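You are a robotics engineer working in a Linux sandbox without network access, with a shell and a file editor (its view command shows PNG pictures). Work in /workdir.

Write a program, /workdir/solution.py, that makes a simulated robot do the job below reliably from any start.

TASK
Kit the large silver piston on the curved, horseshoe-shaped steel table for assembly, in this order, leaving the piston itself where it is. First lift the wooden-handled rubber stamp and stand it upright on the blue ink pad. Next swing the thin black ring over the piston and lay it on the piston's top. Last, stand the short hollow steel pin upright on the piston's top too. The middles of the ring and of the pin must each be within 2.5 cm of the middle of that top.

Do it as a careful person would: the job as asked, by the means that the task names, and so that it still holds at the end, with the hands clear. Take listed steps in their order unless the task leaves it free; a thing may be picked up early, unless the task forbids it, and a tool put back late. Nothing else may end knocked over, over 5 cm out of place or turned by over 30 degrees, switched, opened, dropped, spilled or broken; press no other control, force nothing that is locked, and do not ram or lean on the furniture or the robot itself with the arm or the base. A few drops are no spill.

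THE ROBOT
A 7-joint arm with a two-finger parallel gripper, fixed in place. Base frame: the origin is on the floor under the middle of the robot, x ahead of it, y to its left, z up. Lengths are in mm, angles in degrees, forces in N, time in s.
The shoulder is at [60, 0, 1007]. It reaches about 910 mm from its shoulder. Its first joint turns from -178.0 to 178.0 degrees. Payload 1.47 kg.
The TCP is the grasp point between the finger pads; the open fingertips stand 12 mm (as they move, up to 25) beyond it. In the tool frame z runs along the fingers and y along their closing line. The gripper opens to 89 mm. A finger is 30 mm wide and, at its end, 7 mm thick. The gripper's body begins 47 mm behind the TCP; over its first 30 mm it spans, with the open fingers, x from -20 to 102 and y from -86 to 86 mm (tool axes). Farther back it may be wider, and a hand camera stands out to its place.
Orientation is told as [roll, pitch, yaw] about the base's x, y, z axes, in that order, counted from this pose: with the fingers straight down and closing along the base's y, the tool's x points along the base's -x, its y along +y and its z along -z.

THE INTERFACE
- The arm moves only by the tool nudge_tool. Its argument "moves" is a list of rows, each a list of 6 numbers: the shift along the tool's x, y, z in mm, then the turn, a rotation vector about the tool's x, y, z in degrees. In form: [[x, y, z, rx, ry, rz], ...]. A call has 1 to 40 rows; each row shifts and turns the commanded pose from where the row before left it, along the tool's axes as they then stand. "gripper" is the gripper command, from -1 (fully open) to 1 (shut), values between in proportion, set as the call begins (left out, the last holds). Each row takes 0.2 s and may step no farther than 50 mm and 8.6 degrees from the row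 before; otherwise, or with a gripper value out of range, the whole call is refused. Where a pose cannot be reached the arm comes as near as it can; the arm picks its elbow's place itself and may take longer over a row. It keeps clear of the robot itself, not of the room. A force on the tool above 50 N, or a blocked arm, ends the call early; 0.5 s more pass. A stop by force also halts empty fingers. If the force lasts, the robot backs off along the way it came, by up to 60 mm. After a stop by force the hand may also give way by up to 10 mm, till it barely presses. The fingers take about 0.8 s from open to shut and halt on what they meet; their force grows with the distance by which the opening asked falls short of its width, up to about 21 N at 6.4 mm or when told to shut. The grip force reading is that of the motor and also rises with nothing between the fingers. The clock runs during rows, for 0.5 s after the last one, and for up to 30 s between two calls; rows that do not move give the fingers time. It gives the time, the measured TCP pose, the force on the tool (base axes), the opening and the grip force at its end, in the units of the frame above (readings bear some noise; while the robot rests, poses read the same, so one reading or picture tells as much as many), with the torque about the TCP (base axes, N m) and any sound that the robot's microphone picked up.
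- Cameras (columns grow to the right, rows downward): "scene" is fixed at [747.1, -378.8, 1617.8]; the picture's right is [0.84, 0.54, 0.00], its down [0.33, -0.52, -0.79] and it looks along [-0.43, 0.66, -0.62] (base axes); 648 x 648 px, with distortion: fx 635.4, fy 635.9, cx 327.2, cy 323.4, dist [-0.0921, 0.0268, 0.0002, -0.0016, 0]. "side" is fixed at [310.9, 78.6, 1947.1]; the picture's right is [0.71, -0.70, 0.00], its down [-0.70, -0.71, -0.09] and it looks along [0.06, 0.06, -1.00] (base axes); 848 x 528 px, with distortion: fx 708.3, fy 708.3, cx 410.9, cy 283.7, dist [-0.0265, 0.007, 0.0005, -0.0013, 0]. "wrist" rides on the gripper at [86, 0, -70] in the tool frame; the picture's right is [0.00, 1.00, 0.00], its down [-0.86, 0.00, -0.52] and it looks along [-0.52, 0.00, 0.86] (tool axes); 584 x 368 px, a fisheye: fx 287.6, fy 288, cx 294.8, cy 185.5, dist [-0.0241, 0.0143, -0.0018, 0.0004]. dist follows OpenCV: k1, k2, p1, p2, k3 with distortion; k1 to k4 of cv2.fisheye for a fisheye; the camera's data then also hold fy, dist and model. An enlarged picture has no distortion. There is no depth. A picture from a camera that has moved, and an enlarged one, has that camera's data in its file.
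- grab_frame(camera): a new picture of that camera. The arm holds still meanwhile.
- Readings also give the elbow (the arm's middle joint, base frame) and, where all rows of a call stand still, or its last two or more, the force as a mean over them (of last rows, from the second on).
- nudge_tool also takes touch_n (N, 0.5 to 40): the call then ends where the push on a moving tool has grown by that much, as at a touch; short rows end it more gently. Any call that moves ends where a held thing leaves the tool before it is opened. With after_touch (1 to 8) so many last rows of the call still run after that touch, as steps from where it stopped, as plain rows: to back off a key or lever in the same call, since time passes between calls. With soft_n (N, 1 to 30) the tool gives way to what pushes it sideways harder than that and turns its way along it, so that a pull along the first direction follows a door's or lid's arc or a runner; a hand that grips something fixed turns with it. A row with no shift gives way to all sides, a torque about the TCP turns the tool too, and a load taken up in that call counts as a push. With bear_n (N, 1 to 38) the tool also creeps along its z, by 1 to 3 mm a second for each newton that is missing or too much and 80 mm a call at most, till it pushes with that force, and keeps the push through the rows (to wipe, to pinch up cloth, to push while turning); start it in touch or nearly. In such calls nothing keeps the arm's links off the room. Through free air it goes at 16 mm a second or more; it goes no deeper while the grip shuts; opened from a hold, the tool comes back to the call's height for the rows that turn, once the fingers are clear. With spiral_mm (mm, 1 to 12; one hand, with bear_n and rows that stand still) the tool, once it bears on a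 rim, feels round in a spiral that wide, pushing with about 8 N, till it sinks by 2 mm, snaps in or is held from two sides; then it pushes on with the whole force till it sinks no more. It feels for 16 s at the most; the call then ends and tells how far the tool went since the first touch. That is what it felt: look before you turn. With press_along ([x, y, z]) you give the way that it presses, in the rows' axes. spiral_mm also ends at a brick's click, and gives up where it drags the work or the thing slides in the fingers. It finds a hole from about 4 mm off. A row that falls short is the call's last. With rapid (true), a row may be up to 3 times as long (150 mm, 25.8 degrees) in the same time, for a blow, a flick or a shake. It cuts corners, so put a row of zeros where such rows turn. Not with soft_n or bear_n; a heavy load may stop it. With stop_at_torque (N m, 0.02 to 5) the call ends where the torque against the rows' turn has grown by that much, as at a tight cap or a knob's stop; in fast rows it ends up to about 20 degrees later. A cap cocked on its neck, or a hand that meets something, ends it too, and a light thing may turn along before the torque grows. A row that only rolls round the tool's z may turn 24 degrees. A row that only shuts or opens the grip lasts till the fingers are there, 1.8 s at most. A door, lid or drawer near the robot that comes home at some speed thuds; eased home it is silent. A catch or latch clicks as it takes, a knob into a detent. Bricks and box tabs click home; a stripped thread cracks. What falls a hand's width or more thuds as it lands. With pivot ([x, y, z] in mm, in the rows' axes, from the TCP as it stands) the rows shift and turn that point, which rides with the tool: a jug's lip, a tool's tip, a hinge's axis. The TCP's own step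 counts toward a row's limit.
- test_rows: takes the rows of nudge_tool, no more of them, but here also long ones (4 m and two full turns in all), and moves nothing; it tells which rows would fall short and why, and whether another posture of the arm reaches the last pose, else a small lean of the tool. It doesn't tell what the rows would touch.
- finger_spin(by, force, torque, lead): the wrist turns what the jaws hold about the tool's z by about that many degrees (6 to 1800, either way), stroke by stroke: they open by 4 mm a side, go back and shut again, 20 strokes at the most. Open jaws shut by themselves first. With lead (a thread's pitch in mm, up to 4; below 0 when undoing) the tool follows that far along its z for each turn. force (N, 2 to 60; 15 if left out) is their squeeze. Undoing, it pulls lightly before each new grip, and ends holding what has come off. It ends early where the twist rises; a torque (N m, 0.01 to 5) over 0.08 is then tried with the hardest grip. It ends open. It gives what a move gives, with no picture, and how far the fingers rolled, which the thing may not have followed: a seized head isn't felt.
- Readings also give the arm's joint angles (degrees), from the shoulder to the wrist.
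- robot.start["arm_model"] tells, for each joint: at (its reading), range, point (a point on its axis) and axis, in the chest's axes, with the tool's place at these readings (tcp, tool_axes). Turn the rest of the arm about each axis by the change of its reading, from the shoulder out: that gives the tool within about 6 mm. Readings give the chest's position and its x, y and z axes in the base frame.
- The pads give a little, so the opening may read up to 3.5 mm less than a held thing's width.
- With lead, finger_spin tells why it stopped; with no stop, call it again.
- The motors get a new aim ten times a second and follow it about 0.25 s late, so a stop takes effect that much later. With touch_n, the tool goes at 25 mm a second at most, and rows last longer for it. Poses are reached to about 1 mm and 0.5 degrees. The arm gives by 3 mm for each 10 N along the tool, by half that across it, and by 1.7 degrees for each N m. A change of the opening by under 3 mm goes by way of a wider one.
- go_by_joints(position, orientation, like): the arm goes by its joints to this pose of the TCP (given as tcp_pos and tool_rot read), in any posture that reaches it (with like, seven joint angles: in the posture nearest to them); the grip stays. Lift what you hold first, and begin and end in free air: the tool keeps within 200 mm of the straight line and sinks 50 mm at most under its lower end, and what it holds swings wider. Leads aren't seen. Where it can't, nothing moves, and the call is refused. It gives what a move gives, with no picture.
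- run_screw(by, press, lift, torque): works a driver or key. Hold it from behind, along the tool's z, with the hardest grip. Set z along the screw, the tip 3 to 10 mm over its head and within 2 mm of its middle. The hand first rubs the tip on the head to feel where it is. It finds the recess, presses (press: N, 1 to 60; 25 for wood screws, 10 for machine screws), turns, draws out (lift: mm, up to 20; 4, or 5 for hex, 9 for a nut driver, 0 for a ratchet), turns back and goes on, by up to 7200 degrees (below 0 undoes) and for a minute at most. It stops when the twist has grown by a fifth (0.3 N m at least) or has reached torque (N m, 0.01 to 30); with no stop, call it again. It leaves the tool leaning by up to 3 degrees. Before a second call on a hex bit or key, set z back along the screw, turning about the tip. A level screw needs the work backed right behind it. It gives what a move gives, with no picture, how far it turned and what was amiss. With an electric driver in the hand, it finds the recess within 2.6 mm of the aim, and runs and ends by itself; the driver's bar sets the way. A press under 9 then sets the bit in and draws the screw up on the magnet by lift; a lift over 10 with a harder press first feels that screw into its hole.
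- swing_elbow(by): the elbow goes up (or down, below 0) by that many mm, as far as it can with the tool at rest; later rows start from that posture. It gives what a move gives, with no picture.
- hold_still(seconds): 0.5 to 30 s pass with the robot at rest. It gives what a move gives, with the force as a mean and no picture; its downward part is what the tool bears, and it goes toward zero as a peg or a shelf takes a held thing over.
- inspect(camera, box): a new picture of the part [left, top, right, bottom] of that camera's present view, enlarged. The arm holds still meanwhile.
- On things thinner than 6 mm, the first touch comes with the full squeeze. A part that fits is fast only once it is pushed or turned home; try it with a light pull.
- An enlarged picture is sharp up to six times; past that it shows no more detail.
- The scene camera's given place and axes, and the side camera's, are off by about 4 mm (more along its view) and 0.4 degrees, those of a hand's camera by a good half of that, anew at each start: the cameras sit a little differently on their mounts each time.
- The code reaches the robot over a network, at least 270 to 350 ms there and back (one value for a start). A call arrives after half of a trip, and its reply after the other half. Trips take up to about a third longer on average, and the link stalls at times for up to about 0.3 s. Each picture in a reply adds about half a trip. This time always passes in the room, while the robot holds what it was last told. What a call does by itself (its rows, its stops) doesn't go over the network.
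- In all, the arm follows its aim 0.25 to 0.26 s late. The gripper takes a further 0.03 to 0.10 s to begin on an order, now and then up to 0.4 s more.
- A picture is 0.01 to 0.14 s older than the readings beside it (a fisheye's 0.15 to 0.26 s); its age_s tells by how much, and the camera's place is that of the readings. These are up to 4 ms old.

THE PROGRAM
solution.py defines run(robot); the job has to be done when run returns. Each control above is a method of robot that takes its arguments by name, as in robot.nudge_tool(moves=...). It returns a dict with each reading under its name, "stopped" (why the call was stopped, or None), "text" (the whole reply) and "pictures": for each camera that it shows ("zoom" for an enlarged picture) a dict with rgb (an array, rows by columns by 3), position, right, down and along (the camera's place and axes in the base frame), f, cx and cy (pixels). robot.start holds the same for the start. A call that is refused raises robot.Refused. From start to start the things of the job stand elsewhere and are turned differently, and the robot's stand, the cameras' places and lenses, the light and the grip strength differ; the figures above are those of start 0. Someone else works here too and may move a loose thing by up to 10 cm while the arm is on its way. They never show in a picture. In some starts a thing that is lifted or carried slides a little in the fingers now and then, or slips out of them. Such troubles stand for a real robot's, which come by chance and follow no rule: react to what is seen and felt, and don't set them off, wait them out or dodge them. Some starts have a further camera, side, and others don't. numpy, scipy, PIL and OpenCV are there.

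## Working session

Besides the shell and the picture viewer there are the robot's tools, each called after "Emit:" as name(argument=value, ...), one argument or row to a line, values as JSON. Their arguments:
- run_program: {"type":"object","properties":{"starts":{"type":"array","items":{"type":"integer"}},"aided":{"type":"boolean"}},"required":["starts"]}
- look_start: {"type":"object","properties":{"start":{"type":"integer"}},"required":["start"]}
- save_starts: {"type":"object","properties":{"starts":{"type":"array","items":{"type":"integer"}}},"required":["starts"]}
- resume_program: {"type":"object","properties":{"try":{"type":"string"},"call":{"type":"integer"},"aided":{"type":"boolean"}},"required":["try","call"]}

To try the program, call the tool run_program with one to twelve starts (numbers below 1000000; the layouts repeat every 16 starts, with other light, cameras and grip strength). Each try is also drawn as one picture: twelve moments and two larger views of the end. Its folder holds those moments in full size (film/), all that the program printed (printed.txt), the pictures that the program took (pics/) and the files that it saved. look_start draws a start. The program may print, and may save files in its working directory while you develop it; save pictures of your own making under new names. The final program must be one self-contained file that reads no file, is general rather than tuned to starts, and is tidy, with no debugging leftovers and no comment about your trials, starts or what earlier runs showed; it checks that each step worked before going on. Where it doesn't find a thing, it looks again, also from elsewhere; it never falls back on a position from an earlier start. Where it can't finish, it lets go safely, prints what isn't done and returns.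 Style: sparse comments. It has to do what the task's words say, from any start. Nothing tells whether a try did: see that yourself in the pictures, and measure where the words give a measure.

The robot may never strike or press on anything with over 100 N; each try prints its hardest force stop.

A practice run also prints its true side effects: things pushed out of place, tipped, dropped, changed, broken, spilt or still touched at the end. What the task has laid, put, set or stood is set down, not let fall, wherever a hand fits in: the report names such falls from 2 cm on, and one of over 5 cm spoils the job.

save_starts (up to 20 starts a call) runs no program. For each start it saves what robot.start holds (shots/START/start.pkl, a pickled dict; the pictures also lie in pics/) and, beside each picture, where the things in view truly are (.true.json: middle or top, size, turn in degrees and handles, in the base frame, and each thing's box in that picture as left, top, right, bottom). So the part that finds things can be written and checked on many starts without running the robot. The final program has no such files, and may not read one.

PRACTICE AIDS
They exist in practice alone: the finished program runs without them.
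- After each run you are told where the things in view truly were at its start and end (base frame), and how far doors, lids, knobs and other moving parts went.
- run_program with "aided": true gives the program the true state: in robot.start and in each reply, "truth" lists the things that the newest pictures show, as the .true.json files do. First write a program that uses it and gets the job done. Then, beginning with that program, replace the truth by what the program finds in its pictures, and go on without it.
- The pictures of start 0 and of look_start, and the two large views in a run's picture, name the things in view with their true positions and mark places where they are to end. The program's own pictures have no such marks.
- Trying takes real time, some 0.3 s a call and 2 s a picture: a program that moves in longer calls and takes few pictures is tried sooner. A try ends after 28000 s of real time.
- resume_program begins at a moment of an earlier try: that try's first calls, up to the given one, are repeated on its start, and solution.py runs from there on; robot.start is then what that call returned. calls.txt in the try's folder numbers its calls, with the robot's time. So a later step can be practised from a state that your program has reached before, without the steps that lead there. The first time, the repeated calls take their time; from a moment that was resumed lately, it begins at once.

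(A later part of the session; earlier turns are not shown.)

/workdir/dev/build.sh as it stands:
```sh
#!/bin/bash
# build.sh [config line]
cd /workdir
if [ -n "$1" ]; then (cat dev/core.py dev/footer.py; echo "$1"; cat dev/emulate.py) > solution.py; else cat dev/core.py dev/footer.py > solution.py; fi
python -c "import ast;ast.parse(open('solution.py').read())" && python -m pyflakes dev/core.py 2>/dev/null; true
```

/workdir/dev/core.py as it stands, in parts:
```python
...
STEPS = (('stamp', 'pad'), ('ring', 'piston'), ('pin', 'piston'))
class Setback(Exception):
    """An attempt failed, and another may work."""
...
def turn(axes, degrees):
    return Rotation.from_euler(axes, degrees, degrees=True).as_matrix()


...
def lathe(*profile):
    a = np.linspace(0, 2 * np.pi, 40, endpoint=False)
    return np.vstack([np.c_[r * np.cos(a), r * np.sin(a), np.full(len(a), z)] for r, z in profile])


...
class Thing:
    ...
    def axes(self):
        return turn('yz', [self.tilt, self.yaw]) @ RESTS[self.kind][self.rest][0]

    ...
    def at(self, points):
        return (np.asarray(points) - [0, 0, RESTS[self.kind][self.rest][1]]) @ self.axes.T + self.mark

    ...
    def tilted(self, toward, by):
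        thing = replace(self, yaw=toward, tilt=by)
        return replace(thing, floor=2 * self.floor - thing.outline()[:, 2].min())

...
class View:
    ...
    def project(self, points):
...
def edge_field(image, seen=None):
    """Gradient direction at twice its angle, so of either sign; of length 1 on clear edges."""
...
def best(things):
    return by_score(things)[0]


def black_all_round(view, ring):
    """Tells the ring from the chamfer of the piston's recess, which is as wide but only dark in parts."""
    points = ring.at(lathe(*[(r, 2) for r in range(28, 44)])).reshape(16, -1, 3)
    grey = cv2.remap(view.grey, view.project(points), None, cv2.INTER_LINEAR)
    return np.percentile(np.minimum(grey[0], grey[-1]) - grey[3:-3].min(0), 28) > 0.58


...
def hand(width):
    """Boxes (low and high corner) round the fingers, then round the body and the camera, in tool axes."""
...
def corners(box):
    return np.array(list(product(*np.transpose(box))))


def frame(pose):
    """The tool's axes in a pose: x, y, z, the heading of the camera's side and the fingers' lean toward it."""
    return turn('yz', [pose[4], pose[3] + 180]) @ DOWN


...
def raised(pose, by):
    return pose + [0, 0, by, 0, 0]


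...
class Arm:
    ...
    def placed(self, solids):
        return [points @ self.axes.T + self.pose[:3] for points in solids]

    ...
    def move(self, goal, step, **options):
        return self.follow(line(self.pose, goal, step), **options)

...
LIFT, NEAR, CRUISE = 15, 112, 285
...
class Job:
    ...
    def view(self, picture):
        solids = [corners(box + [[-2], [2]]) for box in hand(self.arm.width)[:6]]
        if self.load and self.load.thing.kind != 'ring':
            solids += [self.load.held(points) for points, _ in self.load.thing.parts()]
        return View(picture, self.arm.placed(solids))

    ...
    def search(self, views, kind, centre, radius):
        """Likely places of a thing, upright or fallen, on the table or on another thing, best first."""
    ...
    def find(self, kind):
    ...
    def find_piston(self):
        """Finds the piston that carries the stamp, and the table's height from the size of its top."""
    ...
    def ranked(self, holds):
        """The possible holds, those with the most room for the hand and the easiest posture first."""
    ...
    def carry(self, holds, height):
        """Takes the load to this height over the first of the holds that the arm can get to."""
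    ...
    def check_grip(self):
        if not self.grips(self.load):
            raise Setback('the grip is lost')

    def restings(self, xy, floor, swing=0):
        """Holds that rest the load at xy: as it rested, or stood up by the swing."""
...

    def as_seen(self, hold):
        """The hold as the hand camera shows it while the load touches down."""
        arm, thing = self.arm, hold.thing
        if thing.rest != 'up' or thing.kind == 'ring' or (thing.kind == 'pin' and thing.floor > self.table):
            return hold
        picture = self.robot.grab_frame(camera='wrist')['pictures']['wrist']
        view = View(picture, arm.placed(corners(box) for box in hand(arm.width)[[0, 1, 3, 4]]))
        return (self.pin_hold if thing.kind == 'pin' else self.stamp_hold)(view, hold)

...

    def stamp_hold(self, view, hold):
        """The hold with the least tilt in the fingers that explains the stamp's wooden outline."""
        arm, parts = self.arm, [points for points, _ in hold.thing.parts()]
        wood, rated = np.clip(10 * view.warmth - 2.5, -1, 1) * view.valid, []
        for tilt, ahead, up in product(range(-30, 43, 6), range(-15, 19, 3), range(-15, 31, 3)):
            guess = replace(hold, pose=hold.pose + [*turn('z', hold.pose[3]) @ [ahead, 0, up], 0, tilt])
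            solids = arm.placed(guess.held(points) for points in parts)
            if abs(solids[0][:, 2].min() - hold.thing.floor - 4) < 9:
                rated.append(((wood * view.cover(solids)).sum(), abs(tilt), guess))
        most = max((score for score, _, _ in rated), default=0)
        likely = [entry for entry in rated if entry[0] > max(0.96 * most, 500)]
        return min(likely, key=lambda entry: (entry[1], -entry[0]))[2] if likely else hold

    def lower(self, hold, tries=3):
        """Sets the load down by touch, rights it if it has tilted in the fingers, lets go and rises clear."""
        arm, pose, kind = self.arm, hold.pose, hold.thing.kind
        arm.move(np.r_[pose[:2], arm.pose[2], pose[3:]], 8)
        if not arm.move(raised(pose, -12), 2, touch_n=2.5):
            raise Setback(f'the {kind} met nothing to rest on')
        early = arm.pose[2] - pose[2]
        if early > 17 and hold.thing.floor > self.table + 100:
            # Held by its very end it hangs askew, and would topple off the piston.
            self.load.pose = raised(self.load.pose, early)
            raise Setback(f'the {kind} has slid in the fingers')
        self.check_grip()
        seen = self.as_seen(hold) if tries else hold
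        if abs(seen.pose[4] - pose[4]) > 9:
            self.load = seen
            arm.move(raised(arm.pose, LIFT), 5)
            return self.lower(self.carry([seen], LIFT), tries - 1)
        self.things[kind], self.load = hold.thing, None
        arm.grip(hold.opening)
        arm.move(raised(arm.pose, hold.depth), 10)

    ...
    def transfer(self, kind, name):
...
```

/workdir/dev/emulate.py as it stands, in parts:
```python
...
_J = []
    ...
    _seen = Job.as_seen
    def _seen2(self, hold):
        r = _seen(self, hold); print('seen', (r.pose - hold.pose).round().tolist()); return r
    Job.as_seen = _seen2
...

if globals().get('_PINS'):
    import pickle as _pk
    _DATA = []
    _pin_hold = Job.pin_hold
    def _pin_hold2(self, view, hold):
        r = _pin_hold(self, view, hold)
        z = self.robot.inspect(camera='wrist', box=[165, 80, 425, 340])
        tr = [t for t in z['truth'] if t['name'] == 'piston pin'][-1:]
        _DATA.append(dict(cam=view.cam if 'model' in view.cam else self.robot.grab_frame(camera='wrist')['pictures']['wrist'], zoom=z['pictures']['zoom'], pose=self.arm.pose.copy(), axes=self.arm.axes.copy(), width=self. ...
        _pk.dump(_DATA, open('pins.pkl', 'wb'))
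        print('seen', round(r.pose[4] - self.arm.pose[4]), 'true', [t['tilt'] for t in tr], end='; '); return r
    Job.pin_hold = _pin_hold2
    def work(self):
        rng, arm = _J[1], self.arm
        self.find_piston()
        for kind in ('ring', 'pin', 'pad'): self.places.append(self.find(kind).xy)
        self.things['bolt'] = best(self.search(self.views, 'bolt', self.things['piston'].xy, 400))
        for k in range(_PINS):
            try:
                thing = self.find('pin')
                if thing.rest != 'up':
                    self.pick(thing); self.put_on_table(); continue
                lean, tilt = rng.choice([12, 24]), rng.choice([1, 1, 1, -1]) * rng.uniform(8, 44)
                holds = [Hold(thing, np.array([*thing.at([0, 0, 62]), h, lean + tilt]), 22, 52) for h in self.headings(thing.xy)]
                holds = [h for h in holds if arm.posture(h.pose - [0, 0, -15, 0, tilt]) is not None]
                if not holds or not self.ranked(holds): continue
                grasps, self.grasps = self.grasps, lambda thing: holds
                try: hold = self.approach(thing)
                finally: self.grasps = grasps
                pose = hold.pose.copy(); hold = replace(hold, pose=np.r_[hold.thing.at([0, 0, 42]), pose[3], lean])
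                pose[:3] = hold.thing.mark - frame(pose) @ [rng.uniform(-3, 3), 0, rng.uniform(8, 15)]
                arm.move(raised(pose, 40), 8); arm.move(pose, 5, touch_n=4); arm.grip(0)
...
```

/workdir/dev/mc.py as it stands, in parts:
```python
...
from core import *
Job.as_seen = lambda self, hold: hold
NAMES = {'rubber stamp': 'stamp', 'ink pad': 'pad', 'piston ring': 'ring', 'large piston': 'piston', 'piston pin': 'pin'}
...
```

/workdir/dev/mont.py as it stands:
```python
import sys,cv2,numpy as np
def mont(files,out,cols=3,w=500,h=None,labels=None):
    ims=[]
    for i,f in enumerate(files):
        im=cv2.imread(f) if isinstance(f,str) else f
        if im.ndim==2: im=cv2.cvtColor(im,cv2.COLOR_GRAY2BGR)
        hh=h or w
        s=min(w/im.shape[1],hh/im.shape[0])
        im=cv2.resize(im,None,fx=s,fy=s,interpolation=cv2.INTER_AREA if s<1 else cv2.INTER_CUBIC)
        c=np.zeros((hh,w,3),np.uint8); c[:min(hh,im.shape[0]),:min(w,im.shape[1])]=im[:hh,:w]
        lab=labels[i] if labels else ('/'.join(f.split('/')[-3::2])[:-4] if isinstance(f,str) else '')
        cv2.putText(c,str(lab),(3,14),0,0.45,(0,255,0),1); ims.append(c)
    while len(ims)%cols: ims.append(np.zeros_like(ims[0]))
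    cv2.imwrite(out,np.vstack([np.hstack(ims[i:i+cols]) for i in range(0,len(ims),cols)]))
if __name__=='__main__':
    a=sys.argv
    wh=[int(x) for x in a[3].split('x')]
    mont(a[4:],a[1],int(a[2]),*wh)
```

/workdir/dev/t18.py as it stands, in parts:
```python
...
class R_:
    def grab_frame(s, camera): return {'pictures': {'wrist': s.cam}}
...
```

Emit:
run_program(
  starts=[40,44,45,51,52,55],
  aided=true,
)

```text
start 40: the program ran to its end; ended at 336 s after 178 calls; force stops 1, the hardest at 71 N; side effects: pin tipped; pin on the floor; picture: runs/036_start40/film.png
truly, at the start (base frame, mm): rubber stamp middle [665.0, 105.0, 1103.0], turned 0.0 degrees; ink pad middle [243.0, 305.0, 951.0], turned 127.0 degrees; piston ring middle [399.0, 232.0, 947.0], turned 132.0 degrees; large piston middle [665.0, 105.0, 1007.0], turned 25.0 degrees; piston pin middle [509.0, 54.0, 975.0], turned -11.0 degrees; gauge plunger middle [40.0, -340.0, 1122.0], slid to -0.0 (shut 0.0, open 28.0); small piston middle [500.0, -310.0, 932.0], turned -10.0 degrees; height gauge middle [40.0, -300.0, 1025.0], turned 0.0 degrees; parts scale middle [300.0, -380.0, 909.0], turned 0.0 degrees
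truly, at the end (base frame, mm): rubber stamp middle [665.0, 105.0, 1103.0], turned 0.0 degrees; ink pad middle [243.0, 305.0, 951.0], turned 127.0 degrees; piston ring middle [399.0, 232.0, 947.0], turned 132.0 degrees; large piston middle [665.0, 105.0, 1007.0], turned 25.0 degrees; piston pin middle [447.0, -111.0, 11.0], turned 146.0 degrees
truly, parts that move: gauge plunger slides from 0 (shut) to 28 (open) mm: -0 at the start, -0 to -0 on the way, -0 at the end
[-23] seen -21 true [23]; seen -7 true [2]; [23] seen 28 true [24]; seen 7 true [4]; [10] seen 35 true [9]; seen -28 true [26]; seen 28 true [2]; seen -56 true [0]; ! stopped in row 17: the force o; Not done: the stamp on the pad, the ring on the piston, the pin on the piston (the pin was not found).
cpu 70 put_on_table: 17: the force on the tool passed ; put_on_table:there is no way to set the load do; find:the pin was not found')

start 44: the program ran to its end; ended at 289 s after 161 calls; force stops 0; side effects: none; picture: runs/036_start44/film.png
truly, at the start (base frame, mm): rubber stamp middle [665.0, 105.0, 1103.0], turned 0.0 degrees; ink pad middle [260.0, 240.0, 951.0], turned -160.0 degrees; piston ring middle [473.0, 142.0, 947.0], turned 24.0 degrees; large piston middle [665.0, 105.0, 1007.0], turned 25.0 degrees; piston pin middle [295.0, 142.0, 975.0], turned 119.0 degrees; gauge plunger middle [40.0, -340.0, 1122.0], slid to -0.0 (shut 0.0, open 28.0)
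truly, at the end (base frame, mm): rubber stamp middle [665.0, 105.0, 1103.0], turned 0.0 degrees; ink pad middle [260.0, 240.0, 951.0], turned -160.0 degrees; piston ring middle [473.0, 142.0, 947.0], turned 24.0 degrees; large piston middle [665.0, 105.0, 1007.0], turned 25.0 degrees; piston pin middle [373.0, 148.0, 975.0], turned 119.0 degrees
truly, parts that move: gauge plunger slides from 0 (shut) to 28 (open) mm: -0 at the start, -0 to -0 on the way, -0 at the end
[24] seen 35 true [25]; seen -7 true [10]; [19] seen 28 true [19]; seen -7 true [9]; [9] seen 7 true [9]; [38] seen 35 true [38]; seen -7 true [3]; [-15] seen -14 true [15]; seen 0 true [2]; [-13] seen -7 true [13]; up
cpu 31

start 45: the program ran to its end; ended at 385 s after 184 calls; force stops 2, the hardest at 84 N; side effects: pin tipped; piston pin was let fall 2 cm into its place; picture: runs/036_start45/film.png
truly, at the start (base frame, mm): rubber stamp middle [665.0, 105.0, 1103.0], turned 0.0 degrees; ink pad middle [167.0, 271.0, 951.0], turned 110.0 degrees; piston ring middle [289.0, 235.0, 947.0], turned 16.0 degrees; large piston middle [665.0, 105.0, 1007.0], turned 25.0 degrees; piston pin middle [406.0, 129.0, 975.0], turned -110.0 degrees
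truly, at the end (base frame, mm): rubber stamp middle [665.0, 105.0, 1103.0], turned 0.0 degrees; ink pad middle [167.0, 271.0, 951.0], turned 110.0 degrees; piston ring middle [273.0, 243.0, 947.0], turned 16.0 degrees; large piston middle [665.0, 105.0, 1007.0], turned 25.0 degrees; piston pin middle [321.0, 190.0, 956.0], turned 19.0 degrees
[29] seen 21 true [29]; ! there is no way to set the loa; seen 0 true [8]; [28] seen -42 true [29]; ! the pin met nothing to rest on; seen -56 true [179]; ! stopped in row 16: the force o; seen -56 true [0]; ! there is no way to set the loa; [28] seen -49 true [28]; ! the pin met nothing to rest on; seen -56 true [180]; ! stopped in row 16: the force o; side
cpu 52 put_on_table:there is no way to set the load do; put_on_table:the pin met nothing to rest on'); put_on_table:the pin met nothing to rest on'); put_on_table: 16: the force on the tool passed ; put_on_table:there is no way to set the load do; put_on_table:there is no way to set the load do; put_on_table:there is no way to set the load do; put_on_table:the pin met nothing to rest on'); put_on_table:the pin met nothing to rest on'); put_on_table: 16: the force on the tool passed ; put_on_table:there is no way to set the load do

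start 51: the program ran to its end; ended at 318 s after 175 calls; force stops 0; side effects: none; picture: runs/036_start51/film.png
truly, at the start (base frame, mm): rubber stamp middle [665.0, 105.0, 1103.0], turned 0.0 degrees; ink pad middle [229.0, 262.0, 951.0], turned -46.0 degrees; piston ring middle [442.0, 178.0, 947.0], turned 130.0 degrees; large piston middle [665.0, 105.0, 1007.0], turned 25.0 degrees; piston pin middle [376.0, 290.0, 975.0], turned 31.0 degrees
truly, at the end (base frame, mm): rubber stamp middle [665.0, 105.0, 1103.0], turned 0.0 degrees; ink pad middle [229.0, 262.0, 951.0], turned -46.0 degrees; piston ring middle [442.0, 178.0, 947.0], turned 130.0 degrees; large piston middle [665.0, 105.0, 1007.0], turned 25.0 degrees; piston pin middle [390.0, 279.0, 975.0], turned 110.0 degrees
[-28] seen -28 true [28]; seen 0 true [1]; [27] seen 35 true [28]; ! there is no way to set the loa; seen 0 true [7]; [28] seen 21 true [29]; seen 0 true [7]; [36] seen 35 true [36]; seen 0 true [1]; [34] seen 28 true [34]; seen 0 true [6]; [11] seen 28 true [12]; seen 0 true [17]; up
cpu 34 put_on_table:there is no way to set the load do

start 52: the program ran to its end; ended at 332 s after 179 calls; force stops 0; side effects: pin tipped; picture: runs/036_start52/film.png
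truly, at the start (base frame, mm): rubber stamp middle [665.0, 105.0, 1103.0], turned 0.0 degrees; ink pad middle [178.0, 308.0, 951.0], turned -136.0 degrees; piston ring middle [506.0, 84.0, 947.0], turned 48.0 degrees; large piston middle [665.0, 105.0, 1007.0], turned 25.0 degrees; piston pin middle [357.0, 242.0, 975.0], turned 6.0 degrees; small piston middle [500.0, -310.0, 932.0], turned -10.0 degrees; parts scale middle [300.0, -380.0, 909.0], turned 0.0 degrees; parts scale tare button middle [355.0, -466.0, 919.0], slid to -0.0 (shut 0.0, open 2.0); height gauge middle [40.0, -300.0, 1025.0], turned 0.0 degrees; small piston middle [615.0, -315.0, 932.0], turned -3.0 degrees
truly, at the end (base frame, mm): 
truly, parts that move: parts scale tare button slides from 0 (shut) to 2 (open) mm: -0 at the start, -0 to -0 on the way, -0 at the end
[40] seen 42 true [40]; seen -21 true [2]; seen 0 true [19]; [-38] seen -42 true [38]; seen 56 true [4]; ! there is no way to set the loa; seen 0 true [180]; [33] seen 35 true [146]; seen -7 true [180]; [15] seen 35 true [165]; seen -21 true [160]; seen 0 true [179]; up
cpu 35 put_on_table:there is no way to set the load do; put_on_table:the pin met nothing to rest on')

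start 55: the program ran to its end; ended at 322 s after 182 calls; force stops 0; side effects: none; picture: runs/036_start55/film.png
truly, at the start (base frame, mm): rubber stamp middle [615.0, 105.0, 1103.0], turned 0.0 degrees; ink pad middle [100.0, 351.0, 951.0], turned -6.0 degrees; piston ring middle [426.0, 178.0, 947.0], turned -114.0 degrees; large piston middle [615.0, 105.0, 1007.0], turned 25.0 degrees; piston pin middle [320.0, 294.0, 975.0], turned -109.0 degrees; small piston middle [450.0, -310.0, 932.0], turned -10.0 degrees; gauge plunger middle [-10.0, -340.0, 1122.0], slid to -0.0 (shut 0.0, open 28.0)
truly, at the end (base frame, mm): rubber stamp middle [615.0, 105.0, 1103.0], turned 0.0 degrees; ink pad middle [100.0, 351.0, 951.0], turned -6.0 degrees; piston ring middle [426.0, 178.0, 947.0], turned -114.0 degrees; large piston middle [615.0, 105.0, 1007.0], turned 25.0 degrees; piston pin middle [289.0, 277.0, 975.0], turned -121.0 degrees
truly, parts that move: gauge plunger slides from 0 (shut) to 28 (open) mm: -0 at the start, -0 to -0 on the way, -0 at the end
[23] seen 14 true [16]; ! there is no way to set the loa; seen 21 true [2]; seen 0 true [19]; [24] seen 28 true [24]; ! there is no way to set the loa; seen 7 true [3]; ! stopped in row 1: the held thi; [44] seen 42 true [44]; seen -21 true [2]; seen 28 true [23]; [38] seen 35 true [37]; ! there is no way to set the loa; seen 0 true [3]; [-12] seen -7 true [12]; up
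cpu 38 put_on_table:there is no way to set the load do; put_on_table:there is no way to set the load do; put_on_table:there is no way to set the load do
```

```bash
cd /workdir && cat > dev/t20.py <<'EOF'
import sys, glob, pickle; sys.path.insert(0,'/workdir/dev')
from core import *
from mont import mont
def load():
    for f in sorted(glob.glob('/workdir/runs/*/pins.pkl')):
        for i, d in enumerate(pickle.load(open(f, 'rb'))):
            if not d['truth']: continue
            t = d['truth'][0]; c = np.array(t['centre'], float); h = turn('z', d['pose'][3])[:2, 0]
            if abs(c[2] - 975) > 5 or d['width'] < 15: continue
            d['name'] = f.split('/')[-2][1:3] + '_' + f.split('start')[-1].split('/')[0] + f'/{i}'
            tilt = min(t['tilt'], 180 - t['tilt'])
            opts = []
            for sg in (1, -1):
                th = Thing('pin', np.zeros(2), 945.).tilted(d['pose'][3], sg * tilt)
                th.xy = c[:2] - th.at([0, 0, 30])[:2]
                loc = (th.at([0, 0, 54]) - d['pose'][:3]) @ d['axes']
                opts.append((abs(loc[0]), sg * tilt, th, loc))
            _, d['true'], d['th'], d['loc'] = min(opts, key=lambda o: o[0])
            hid = [corners(b) @ d['axes'].T + d['pose'][:3] for b in hand(d['width'])[[0, 1, 3, 4]]]
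            d['view'] = View(d['cam'], hid); d['zview'] = View(d['zoom'], hid) if 'zoom' in d else None
            yield d
if __name__ == '__main__':
    ims, labels = [], []
    D = [d for d in load() if d['zview'] and d['pose'][4] < 30 and d['pose'][4] > 0]
    D.sort(key=lambda d: d['true'] + d['pose'][4])
    print(len(D), np.shape(D[0]['zoom']['rgb']), D[0]['zoom']['f'])
    for d in D[5:35]:
        im = np.asarray(d['zoom']['rgb'])[..., ::-1]; h, w = im.shape[:2]
        ims.append(im[h//6:h*9//10, w//4:3*w//4].copy()); labels.append(f"{d['name']} L{d['pose'][4]:.0f} t{d['true']:.0f}")
    mont(ims, '/workdir/view/pins.png', 10, 180, 270, labels)
EOF
python dev/t20.py
```

```text
32 (584, 584, 3) 529.7
```

View /workdir/view/pins.png

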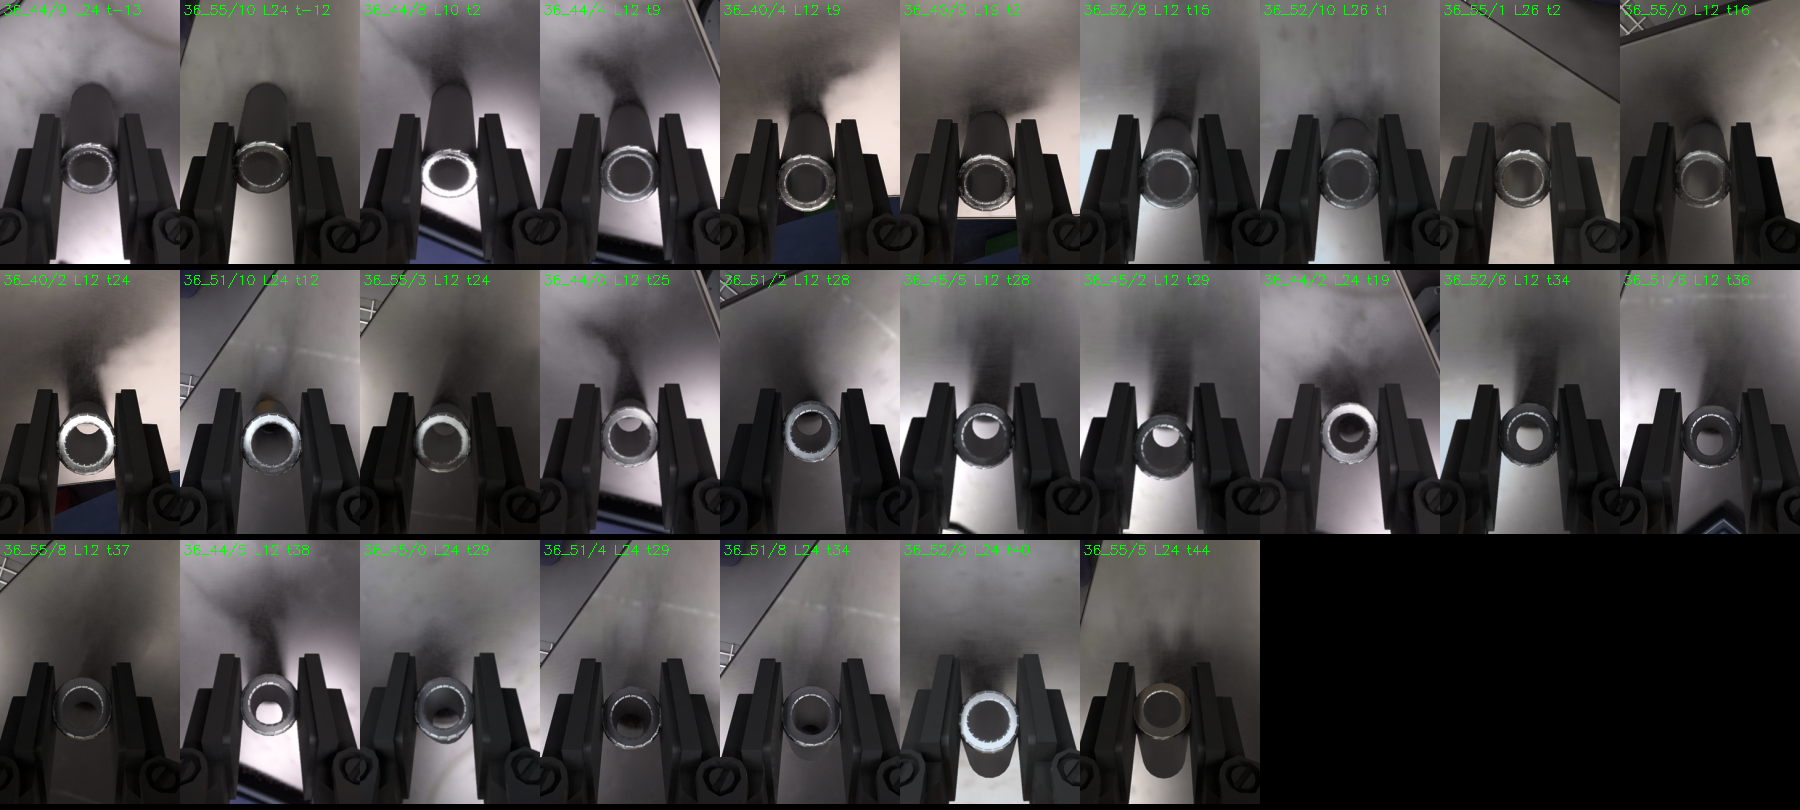

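```bash
cd /workdir && cat > dev/t21.py <<'EOF'
import sys, time; sys.path.insert(0,'/workdir/dev')
from t20 import *
def scores(view, pin, heading, R=10.7, r=7.0, c=0.2, w=1.0, blur=0, tilts=range(-48, 55, 3)):
    img = view.blurred[0] if not blur else cv2.GaussianBlur(view.blurred[0], (0, 0), blur)
    edges = (edge_field(img, view.valid > 0) * view.valid[..., None]).astype(np.float32)
    rims = lathe((R, 60), (r, 60), (R, 0), (r, 0))
    shifts = np.array(list(product(np.arange(-15, 15, 0.5), np.arange(-3, 3.1, 0.5), [0]))) @ turn('z', heading).T
    out = []
    for tilt in tilts:
        thing = pin.tilted(heading, tilt)
        uv = view.project(thing.at(rims) + shifts[:, None])
        z = (uv @ [1, 1j]).reshape(len(shifts), 4, -1)
        along = np.roll(z, -1, 2) - np.roll(z, 1, 2)
        found = (cv2.remap(edges, uv, None, cv2.INTER_LINEAR) @ [1, 1j]).reshape(z.shape)
        match = -(found * np.conj(along / abs(along)) ** 2).real
        eye = (view.eye - shifts - thing.at([0, 0, 0])) @ thing.axes
        rim = rims.reshape(4, -1, 3)
        outer = (eye[:, None, :2] * rim[2, :, :2]).sum(2) > R * R
        at_top = rim[3, :, :2] + (eye[:, None, :2] - rim[3, :, :2]) * 60 / eye[:, None, 2:]
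        inner = np.linalg.norm(at_top, axis=2) < r - 0.5
        top = (match[:, :2] - c).sum((1, 2))
        far = ((match[:, 2] - c) * outer).sum(1) + ((match[:, 3] - c) * inner).sum(1)
        tot = top + w * far; k = tot.argmax()
        out.append((tot[k], tilt, top[k], far[k], shifts[k]))
    return out
if __name__ == '__main__':
    D = [d for d in load() if d['zview']]
    print(len(D))
    for kw in eval(sys.argv[1]):
        errs = []; t0 = time.process_time()
        for d in D:
            o = max(scores(d['zview'], Thing('pin', d['xy'], d['floor']), d['pose'][3], **kw), key=lambda e: e[0])
            errs.append((round(o[1] - d['true']), d['name'][3:], round(d['pose'][4]), round(d['true']), round(o[2]), round(o[3])))
        e = np.abs([x[0] for x in errs])
        print(kw, 'median', np.median(e), '>6:', (e > 6).sum(), '>12:', (e > 12).sum(), [x for x in errs if abs(x[0]) > 8][:9], f'{(time.process_time() - t0) / len(D):.1f}s', flush=True)
EOF
python dev/t21.py "[{}, dict(c=0.35), dict(c=0.1), dict(R=11, r=6.6), dict(blur=1)]"
```

```text
59
{} median 1.0 >6: 10 >12: 8 [(-19, '44/1', 46, 10, 43, 14), (-18, '44/3', 52, 9, 45, 22), (-16, '45/3', -35, 1, 1, 4), (39, '45/4', -35, 0, 1, 2), (-15, '45/6', -35, 0, 2, 5), (-13, '51/3', 47, 7, 42, 11), (-38, '55/6', 66, 2, 44, -2), (-50, '55/7', 45, 23, 40, -3)] 0.4s
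{'c': 0.35} median 1.0 >6: 10 >12: 8 [(-19, '44/1', 46, 10, 31, 9), (-18, '44/3', 52, 9, 33, 16), (-16, '45/3', -35, 1, -11, 1), (39, '45/4', -35, 0, -11, -1), (-15, '45/6', -35, 0, -10, 3), (-13, '51/3', 47, 7, 30, 7), (-38, '55/6', 66, 2, 32, -5), (-50, '55/7', 45, 23, 28, -6)] 0.4s
{'c': 0.1} median 1.0 >6: 11 >12: 8 [(-19, '44/1', 46, 10, 51, 16), (-18, '44/3', 52, 9, 53, 26), (-16, '45/3', -35, 1, 9, 6), (39, '45/4', -35, 0, 9, 3), (-15, '45/6', -35, 0, 10, 7), (-10, '51/3', 47, 7, 50, 15), (23, '52/9', 47, -20, 29, 14), (-38, '55/6', 66, 2, 52, -1), (-50, '55/7', 45, 23, 48, -2)] 0.3s
{'R': 11, 'r': 6.6} median 2.0 >6: 9 >12: 7 [(-19, '44/1', 46, 10, 41, 14), (-18, '44/3', 52, 9, 35, 11), (-16, '45/3', -35, 1, 1, 3), (-15, '45/4', -35, 0, -1, 4), (-15, '45/6', -35, 0, 3, 5), (-13, '51/3', 47, 7, 34, 10), (23, '52/9', 47, -20, 19, 6)] 0.4s
{'blur': 1} median 1.0 >6: 11 >12: 7 [(-13, '44/1', 46, 10, 44, 13), (-18, '44/3', 52, 9, 45, 21), (49, '44/8', 10, 2, 52, 3), (-16, '45/3', -35, 1, 2, 2), (-15, '45/4', -35, 0, 0, 5), (-15, '45/6', -35, 0, 5, 2), (-10, '51/3', 47, 7, 41, 16), (-13, '51/8', 24, 34, 32, 10)] 0.4s
```

```bash
cd /workdir && cat > dev/t22.py <<'EOF'
from t21 import *
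D = [d for d in load() if d['zview'] and d['pose'][4] > -30]
for d in D:
    if d['name'][3:] in ('44/1', '44/3', '51/3'): d['true'] *= -1
for kw in eval(sys.argv[1]):
    p = kw.pop('p', 0); m = []
    for d in D:
        o = scores(d['zview'], Thing('pin', d['xy'], d['floor']), d['pose'][3], **kw)
        good = max(e[0] - p * abs(e[1]) for e in o if abs(e[1] - d['true']) <= 9); bad = max((e[0] - p * abs(e[1]), e[1]) for e in o if abs(e[1] - d['true']) > 15)
        m.append((round(good - bad[0], 1), d['name'][3:], round(d['pose'][4]), round(d['true']), bad[1], round(good)))
    m.sort(); first = [x for x in m if 5 < x[2] < 28]
    print(kw, p, 'median', np.median([x[0] for x in m]), 'minscore', min(x[5] for x in m), '\n   all', [tuple(map(str, x[:5])) for x in m[:3]], '\n   first', [tuple(map(str, x[:5])) for x in first[:4]], flush=True)
EOF
cd dev && python t22.py "[{}, dict(w=1.5), dict(w=2), dict(R=11,r=6.8), dict(R=11,r=7,w=1.5), dict(R=11,r=7,w=1.5,c=0.1), dict(R=11,r=7,w=1.5,p=0.06), dict(R=11,r=7.3,w=1.5), dict(R=10.4,r=7,w=1.5)]" | tr -d "'"
```

```text
{} 0 median 12.4 minscore 24 
   all [(-2.0, 55/6, 66, 2, -36), (-1.3, 55/7, 45, 23, -27), (1.3, 52/9, 47, -20, 3)] 
   first [(1.5, 44/8, 10, 2, 51), (3.1, 55/5, 24, 44, -15), (4.1, 52/8, 12, 15, 33), (8.2, 51/2, 12, 28, 12)]
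{w: 1.5} 0 median 18.2 minscore 25 
   all [(-1.6, 52/9, 47, -20, 3), (-0.7, 55/7, 45, 23, -27), (2.8, 55/6, 66, 2, -36)] 
   first [(3.1, 55/5, 24, 44, 24), (4.5, 44/8, 10, 2, 51), (6.7, 51/8, 24, 34, 18), (6.8, 52/8, 12, 15, 33)]
{w: 2} 0 median 25.1 minscore 26 
   all [(-0.9, 52/9, 47, -20, 3), (-0.1, 55/7, 45, 23, -27), (0.6, 55/5, 24, 44, 24)] 
   first [(0.6, 55/5, 24, 44, 24), (2.3, 51/8, 24, 34, 18), (7.9, 44/8, 10, 2, 51), (9.2, 52/8, 12, 15, 33)]
{R: 11, r: 6.8} 0 median 10.9 minscore 19 
   all [(-0.5, 52/4, -30, 4, -30), (-0.3, 55/6, 66, 2, -39), (1.5, 55/2, 47, -19, 3)] 
   first [(2.1, 55/5, 24, 44, 24), (2.8, 44/8, 10, 2, 54), (6.0, 44/0, 12, 25, 54), (6.0, 44/2, 24, 19, 54)]
{R: 11, r: 7, w: 1.5} 0 median 15.1 minscore 21 
   all [(-3.6, 55/6, 66, 2, -42), (-3.4, 52/9, 47, -20, 3), (-2.1, 55/5, 24, 44, 24)] 
   first [(-2.1, 55/5, 24, 44, 24), (-0.5, 44/8, 10, 2, 51), (1.7, 52/8, 12, 15, 33), (5.4, 51/8, 24, 34, 18)]
{R: 11, r: 7, w: 1.5, c: 0.1} 0 median 16.0 minscore 32 
   all [(-6.8, 52/9, 47, -20, 3), (-5.5, 55/5, 24, 44, 24), (-3.7, 55/6, 66, 2, -42)] 
   first [(-5.5, 55/5, 24, 44, 24), (-1.8, 52/8, 12, 15, 33), (-0.6, 44/8, 10, 2, 51), (3.5, 40/6, 19, 2, 30)]
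{R: 11, r: 7, w: 1.5} 0.06 median 15.6 minscore 19 
   all [(-4.5, 52/9, 47, -20, 3), (-3.3, 55/5, 24, 44, 24), (-1.1, 55/6, 66, 2, -42)] 
   first [(-3.3, 55/5, 24, 44, 24), (2.2, 44/8, 10, 2, 51), (2.8, 52/8, 12, 15, 33), (4.1, 51/8, 24, 34, 18)]
{R: 11, r: 7.3, w: 1.5} 0 median 13.4 minscore 24 
   all [(-3.1, 52/8, 12, 15, 33), (-2.6, 55/5, 24, 44, 24), (-2.4, 40/6, 19, 2, 30)] 
   first [(-3.1, 52/8, 12, 15, 33), (-2.6, 55/5, 24, 44, 24), (-2.4, 40/6, 19, 2, 30), (-1.1, 44/8, 10, 2, 51)]
{R: 10.4, r: 7, w: 1.5} 0 median 18.8 minscore 28 
   all [(-1.2, 52/1, 66, 2, -15), (-0.4, 55/7, 45, 23, -27), (0.6, 51/11, 52, -17, 0)] 
   first [(2.3, 51/8, 24, 34, 18), (4.8, 44/8, 10, 2, 51), (4.8, 55/5, 24, 44, 21), (8.4, 44/4, 12, 9, 33)]
```

```bash
cd /workdir/dev && sed -i "s/o = scores(d\['zview'\]/o = scores(d[sys.argv[2]]/; s/if d\['zview'\] and d\['pose'\]\[4\] > -30/if d[sys.argv[2]] and d['pose'][4] > -30/; s/('44\/1', '44\/3', '51\/3')/('44\/1', '44\/3', '51\/3', '35\/5')/" t22.py && python t22.py "[dict(R=10.6,w=1.5), dict(R=10.6,w=1.5,c=0.3), dict(R=10.6,w=1)]" view | tr -d "'"; python t22.py "[dict(R=10.6,w=1.5), dict(R=10.6,w=1.5,c=0.3), dict(R=10.6,w=1.5,r=6.8)]" zview | tr -d "'"
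```

```text
{R: 10.6, w: 1.5} 0 median 16.75 minscore 28 
   all [(-22.0, 35/3, 40, 11, -12), (-9.8, 44/8, 10, 2, 36), (-8.9, 37/2, 12, 1, 36)] 
   first [(-9.8, 44/8, 10, 2, 36), (-8.9, 37/2, 12, 1, 36), (-6.9, 52/8, 12, 15, 33), (-3.8, 44/4, 12, 9, 33)]
{R: 10.6, w: 1.5, c: 0.3} 0 median 15.7 minscore 17 
   all [(-24.2, 35/3, 40, 11, -12), (-6.7, 44/8, 10, 2, 36), (-5.8, 37/2, 12, 1, 36)] 
   first [(-6.7, 44/8, 10, 2, 36), (-5.8, 37/2, 12, 1, 36), (-3.4, 52/8, 12, 15, 33), (-0.4, 44/4, 12, 9, 33)]
{R: 10.6, w: 1} 0 median 11.100000000000001 minscore 24 
   all [(-15.3, 35/3, 40, 11, -12), (-6.3, 52/4, -30, 4, -33), (-5.4, 52/8, 12, 15, 33)] 
   first [(-5.4, 52/8, 12, 15, 33), (-5.1, 44/8, 10, 2, 51), (-2.9, 37/2, 12, 1, 36), (-2.8, 44/4, 12, 9, 33)]
{R: 10.6, w: 1.5} 0 median 18.6 minscore 26 
   all [(-0.2, 55/7, 45, 23, -27), (-0.0, 52/9, 47, -20, 3), (1.3, 52/1, 66, 2, -15)] 
   first [(3.8, 55/5, 24, 44, 24), (5.6, 44/8, 10, 2, 51), (6.7, 51/8, 24, 34, 18), (10.2, 44/9, 24, -13, 24)]
{R: 10.6, w: 1.5, c: 0.3} 0 median 19.0 minscore 15 
   all [(-0.1, 55/7, 45, 23, -27), (3.0, 55/6, 66, 2, -36), (3.4, 52/9, 47, -20, 3)] 
   first [(5.9, 44/8, 10, 2, 51), (6.1, 51/8, 24, 34, 18), (7.0, 55/5, 24, 44, -15), (10.3, 51/2, 12, 28, 12)]
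{R: 10.6, w: 1.5, r: 6.8} 0 median 20.2 minscore 26 
   all [(2.0, 55/7, 45, 23, -27), (2.7, 52/2, 45, 19, 0), (3.5, 52/9, 47, -20, 3)] 
   first [(5.2, 55/5, 24, 44, 21), (8.5, 44/8, 10, 2, 51), (11.5, 51/4, 24, 29, 12), (12.5, 44/0, 12, 25, 54)]
```

```bash
cd /workdir && python - <<'EOF'
s = open('dev/core.py').read()
def sub(old, new):
    global s
    assert s.count(old) == 1, old
    s = s.replace(old, new)
sub('''def black_all_round(view, ring):''', '''def fit_rims(view, pin, heading):
    """The pin, tilted and shifted so that its four rims lie on the picture's edges wherever they can be seen."""
    edges = (edge_field(view.blurred[0], view.valid > 0) * view.valid[..., None]).astype(np.float32)
    rims = lathe((10.6, 60), (6.8, 60), (10.6, 0), (6.8, 0))
    outer, inner = rims.reshape(4, -1, 3)[2:, :, :2]
    shifts = np.array(list(product(np.arange(-22, 22, 0.5), np.arange(-3, 3.1, 0.5), [0]))) @ turn('z', heading).T
    fits = []
    for tilt in range(-48, 55, 3):
        guess = pin.tilted(heading, tilt)
        uv = view.project(guess.at(rims) + shifts[:, None])
        places, found = ((a @ [1, 1j]).reshape(len(uv), 4, -1) for a in (uv, cv2.remap(edges, uv, None, 1)))
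        along = np.angle(np.roll(places, -1, 2) - np.roll(places, 1, 2))
        match = -(found * np.exp(-2j * along)).real - 0.2
        eye = ((view.eye - shifts - guess.at([0, 0, 0])) @ guess.axes)[:, None]
        facing = ((eye[..., :2] - outer) * outer).sum(2) > 0
        in_bore = np.linalg.norm(inner + (eye[..., :2] - inner) * 60 / eye[..., 2:], axis=2) < 6.3
        scores = (match[:, 0] + match[:, 1] + 1.5 * (match[:, 2] * facing + match[:, 3] * in_bore)).mean(1)
        fits.append(replace(guess, xy=pin.xy + shifts[scores.argmax(), :2], score=scores.max()))
    return best(fits)


def black_all_round(view, ring):''')
s = s.replace("cv2.remap(edges, uv, None, 1)))", "found))") if False else s
sub('''        places, found = ((a @ [1, 1j]).reshape(len(uv), 4, -1) for a in (uv, cv2.remap(edges, uv, None, 1)))
''', '''        found = cv2.remap(edges, uv, None, cv2.INTER_LINEAR)
        places, found = ((pairs @ [1, 1j]).reshape(len(uv), 4, -1) for pairs in (uv, found))
''')
i, j = s.index("    def as_seen(self, hold):"), s.index("    def stamp_hold(self, view, hold):")
s = s[:i] + '''    def past_fingers(self, picture):
        return View(picture, self.arm.placed(corners(box) for box in hand(self.arm.width)[[0, 1, 3, 4]]))

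    def as_seen(self, hold, righted):
        """The hold as the hand camera shows it while an upright load touches down."""
        kind = hold.thing.kind
        stamp = kind == 'stamp' and hold.thing.rest == 'up' and righted < 3
        pin = kind == 'pin' and self.load.thing.rest == 'up' and not righted
        if not (stamp or pin):
            return hold
        view = self.past_fingers(self.robot.grab_frame(camera='wrist')['pictures']['wrist'])
        return self.stamp_hold(view, hold) if stamp else self.pin_hold(view, hold)

    def pin_hold(self, view, hold):
        here, half = self.arm.pose, 0.45 * view.cam['f']
        u, v = view.project(here[:3] + 18 * self.arm.axes[:, 2])
        reply = self.robot.inspect(camera='wrist', box=[int(x) for x in (u - half, v - half, u + half, v + half)])
        pin = replace(hold.thing, xy=here[:2])
        seen = fit_rims(self.past_fingers(reply['pictures']['zoom']), pin, here[3])
        pose = here + [0, 0, 0, 0, seen.tilt]
        pose[:3] = hold.thing.mark + frame(pose) @ frame(here).T @ (here[:3] - seen.mark)
        return replace(hold, pose=pose) if seen.sure else hold

''' + s[j:]
i, j = s.index("    def lower(self, hold, tries=3):"), s.index("        self.things[kind], self.load = hold.thing, None")
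s = s[:i] + '''    def lower(self, hold, righted=0):
        """Sets the load down by touch, rights it if it has tilted in the fingers, lets go and rises clear."""
        arm, pose, kind = self.arm, hold.pose, hold.thing.kind
        arm.move(np.r_[pose[:2], arm.pose[2], pose[3:]], 8)
        if not arm.move(raised(pose, -12), 2, touch_n=2.5):
            raise Setback(f'the {kind} met nothing to rest on')
        self.check_grip()
        early, seen = arm.pose[2] - pose[2], self.as_seen(hold, righted)
        askew = abs(seen.pose[4] - pose[4]) > 9
        if (askew or early > 17) and hold.thing.floor > self.table + 100:
            # It might topple off the piston, so it is taken anew from the table.
            self.load = seen if askew else replace(hold, pose=raised(pose, early))
            raise Setback(f'the {kind} has slid in the fingers')
        if askew:
            self.load = seen
            arm.move(raised(arm.pose, LIFT), 5)
            holds = self.ranked([seen]) + self.ranked(self.restings(seen.thing.xy, seen.thing.floor))
            return self.lower(self.carry(holds, LIFT), righted + 1)
''' + s[j:]
open('dev/core.py', 'w').write(s)

s = open('dev/emulate.py').read()
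s = s.replace("def _seen2(self, hold):\n        r = _seen(self, hold);", "def _seen2(self, hold, n):\n        r = _seen(self, hold, n);")
i = s.index("if globals().get('_PINS'):")
s = s[:i] + '''if globals().get('_PINS'):
    import pickle as _pk
    _DATA = []
    _rims = fit_rims
    def fit_rims(view, pin, heading):
        r = _rims(view, pin, heading); self = _J[0]
        tr = [t for t in self.robot.grab_frame(camera='wrist')['truth'] if t['name'] == 'piston pin'][-1:]
        _DATA.append(dict(zoom=view.cam, pose=self.arm.pose.copy(), axes=self.arm.axes.copy(), width=self.arm.width, xy=pin.xy, floor=pin.floor, truth=tr))
        _pk.dump(_DATA, open('pins2.pkl', 'wb'))
        print('PT'[int(pin.floor < self.table + 50)], r.tilt, f's{r.score:.2f}', 'true', *[t['tilt'] for t in tr], end='; '); return r
    _approach = Job.approach
    _N = [0]
    def _approach2(self, thing):
        hold = _approach(self, thing)
        if thing.kind == 'pin' and thing.rest == 'up' and not _N[0]:
            _N[0] = _J[1].uniform(*_PINS); print(f'[slide {_N[0]:.0f}]', end=' ')
            _J.append(hold); return replace(hold, pose=raised(hold.pose, _N[0]))
        return hold
    Job.approach = _approach2
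    _pick = Job.pick
    def _pick3(self, thing):
        _pick(self, thing)
        if isinstance(_J[-1], Hold): self.load.pose[2] = _J.pop().pose[2]
    Job.pick = _pick3
    def work(self):
        self.find_piston()
        for kind in ('ring', 'pin', 'pad'): self.places.append(self.find(kind).xy)
        self.things['bolt'] = best(self.search(self.views, 'bolt', self.things['piston'].xy, 400))
        for kind, name in STEPS: self.transfer(kind, name); self.done.add(kind)
    Job.work = work
'''
open('dev/emulate.py', 'w').write(s)
EOF
sed -i 's/Job.as_seen = lambda self, hold: hold/Job.as_seen = lambda self, hold, n: hold/' dev/mc.py
cat > dev/t23.py <<'EOF'
from t20 import *
import time
D = [d for d in load() if d['zview']]; out = []
for d in D:
    r = fit_rims(d['zview'], Thing('pin', d['pose'][:2], d['floor']), d['pose'][3])
    out.append((round(r.score, 2), round(r.tilt - d['true']), round((r.xy - d['pose'][:2]) @ turn('z', d['pose'][3])[:2, 0])))
print(sorted((float(a), b, c) for a, b, c in out))
EOF
cd dev && python t23.py; cd .. && dev/build.sh "_SEED=3; _KINDS=[]; _PINS=(14,34)"
```

```text
[(0.12, -15, -21), (0.21, -16, -21), (0.27, 21, 12), (0.9, 4, 9), (0.99, 3, -1), (1.03, 2, 4), (1.04, -1, 5), (1.12, -1, 3), (1.16, -1, 2), (1.17, -1, -3), (1.2, -2, 6), (1.21, -4, -2), (1.21, 1, 5), (1.21, 1, 11), (1.22, 2, 7), (1.23, 1, 2), (1.24, -1, 3), (1.25, -1, 5), (1.25, 1, 2), (1.26, -2, 2), (1.26, -1, 2), (1.26, 0, -1), (1.29, -3, 2), (1.3, 2, 5), (1.31, -1, 3), (1.35, 0, 4), (1.38, 1, 0), (1.39, -2, 4), (1.4, -5, 6), (1.4, 2, 7), (1.41, 0, 1), (1.41, 0, 6), (1.42, 1, 4), (1.43, 0, 18), (1.44, -5, 8), (1.44, -3, -2), (1.44, 0, 9), (1.46, -1, 0), (1.47, -2, 0), (1.47, 1, -1), (1.48, -13, 11), (1.48, -1, 3), (1.49, -6, 6), (1.49, 1, 4), (1.51, -4, 7), (1.52, -1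, 2), (1.55, -1, 6), (1.55, 0, 3), (1.58, -19, 10), (1.58, -1, 5), (1.59, 0, 2), (1.64, 0, 4), (1.67, -7, 6), (1.71, 0, 8), (1.72, 0, 11), (1.73, 1, 4), (1.77, -1, 10), (1.78, -18, 12), (1.92, 0, 11)]
```

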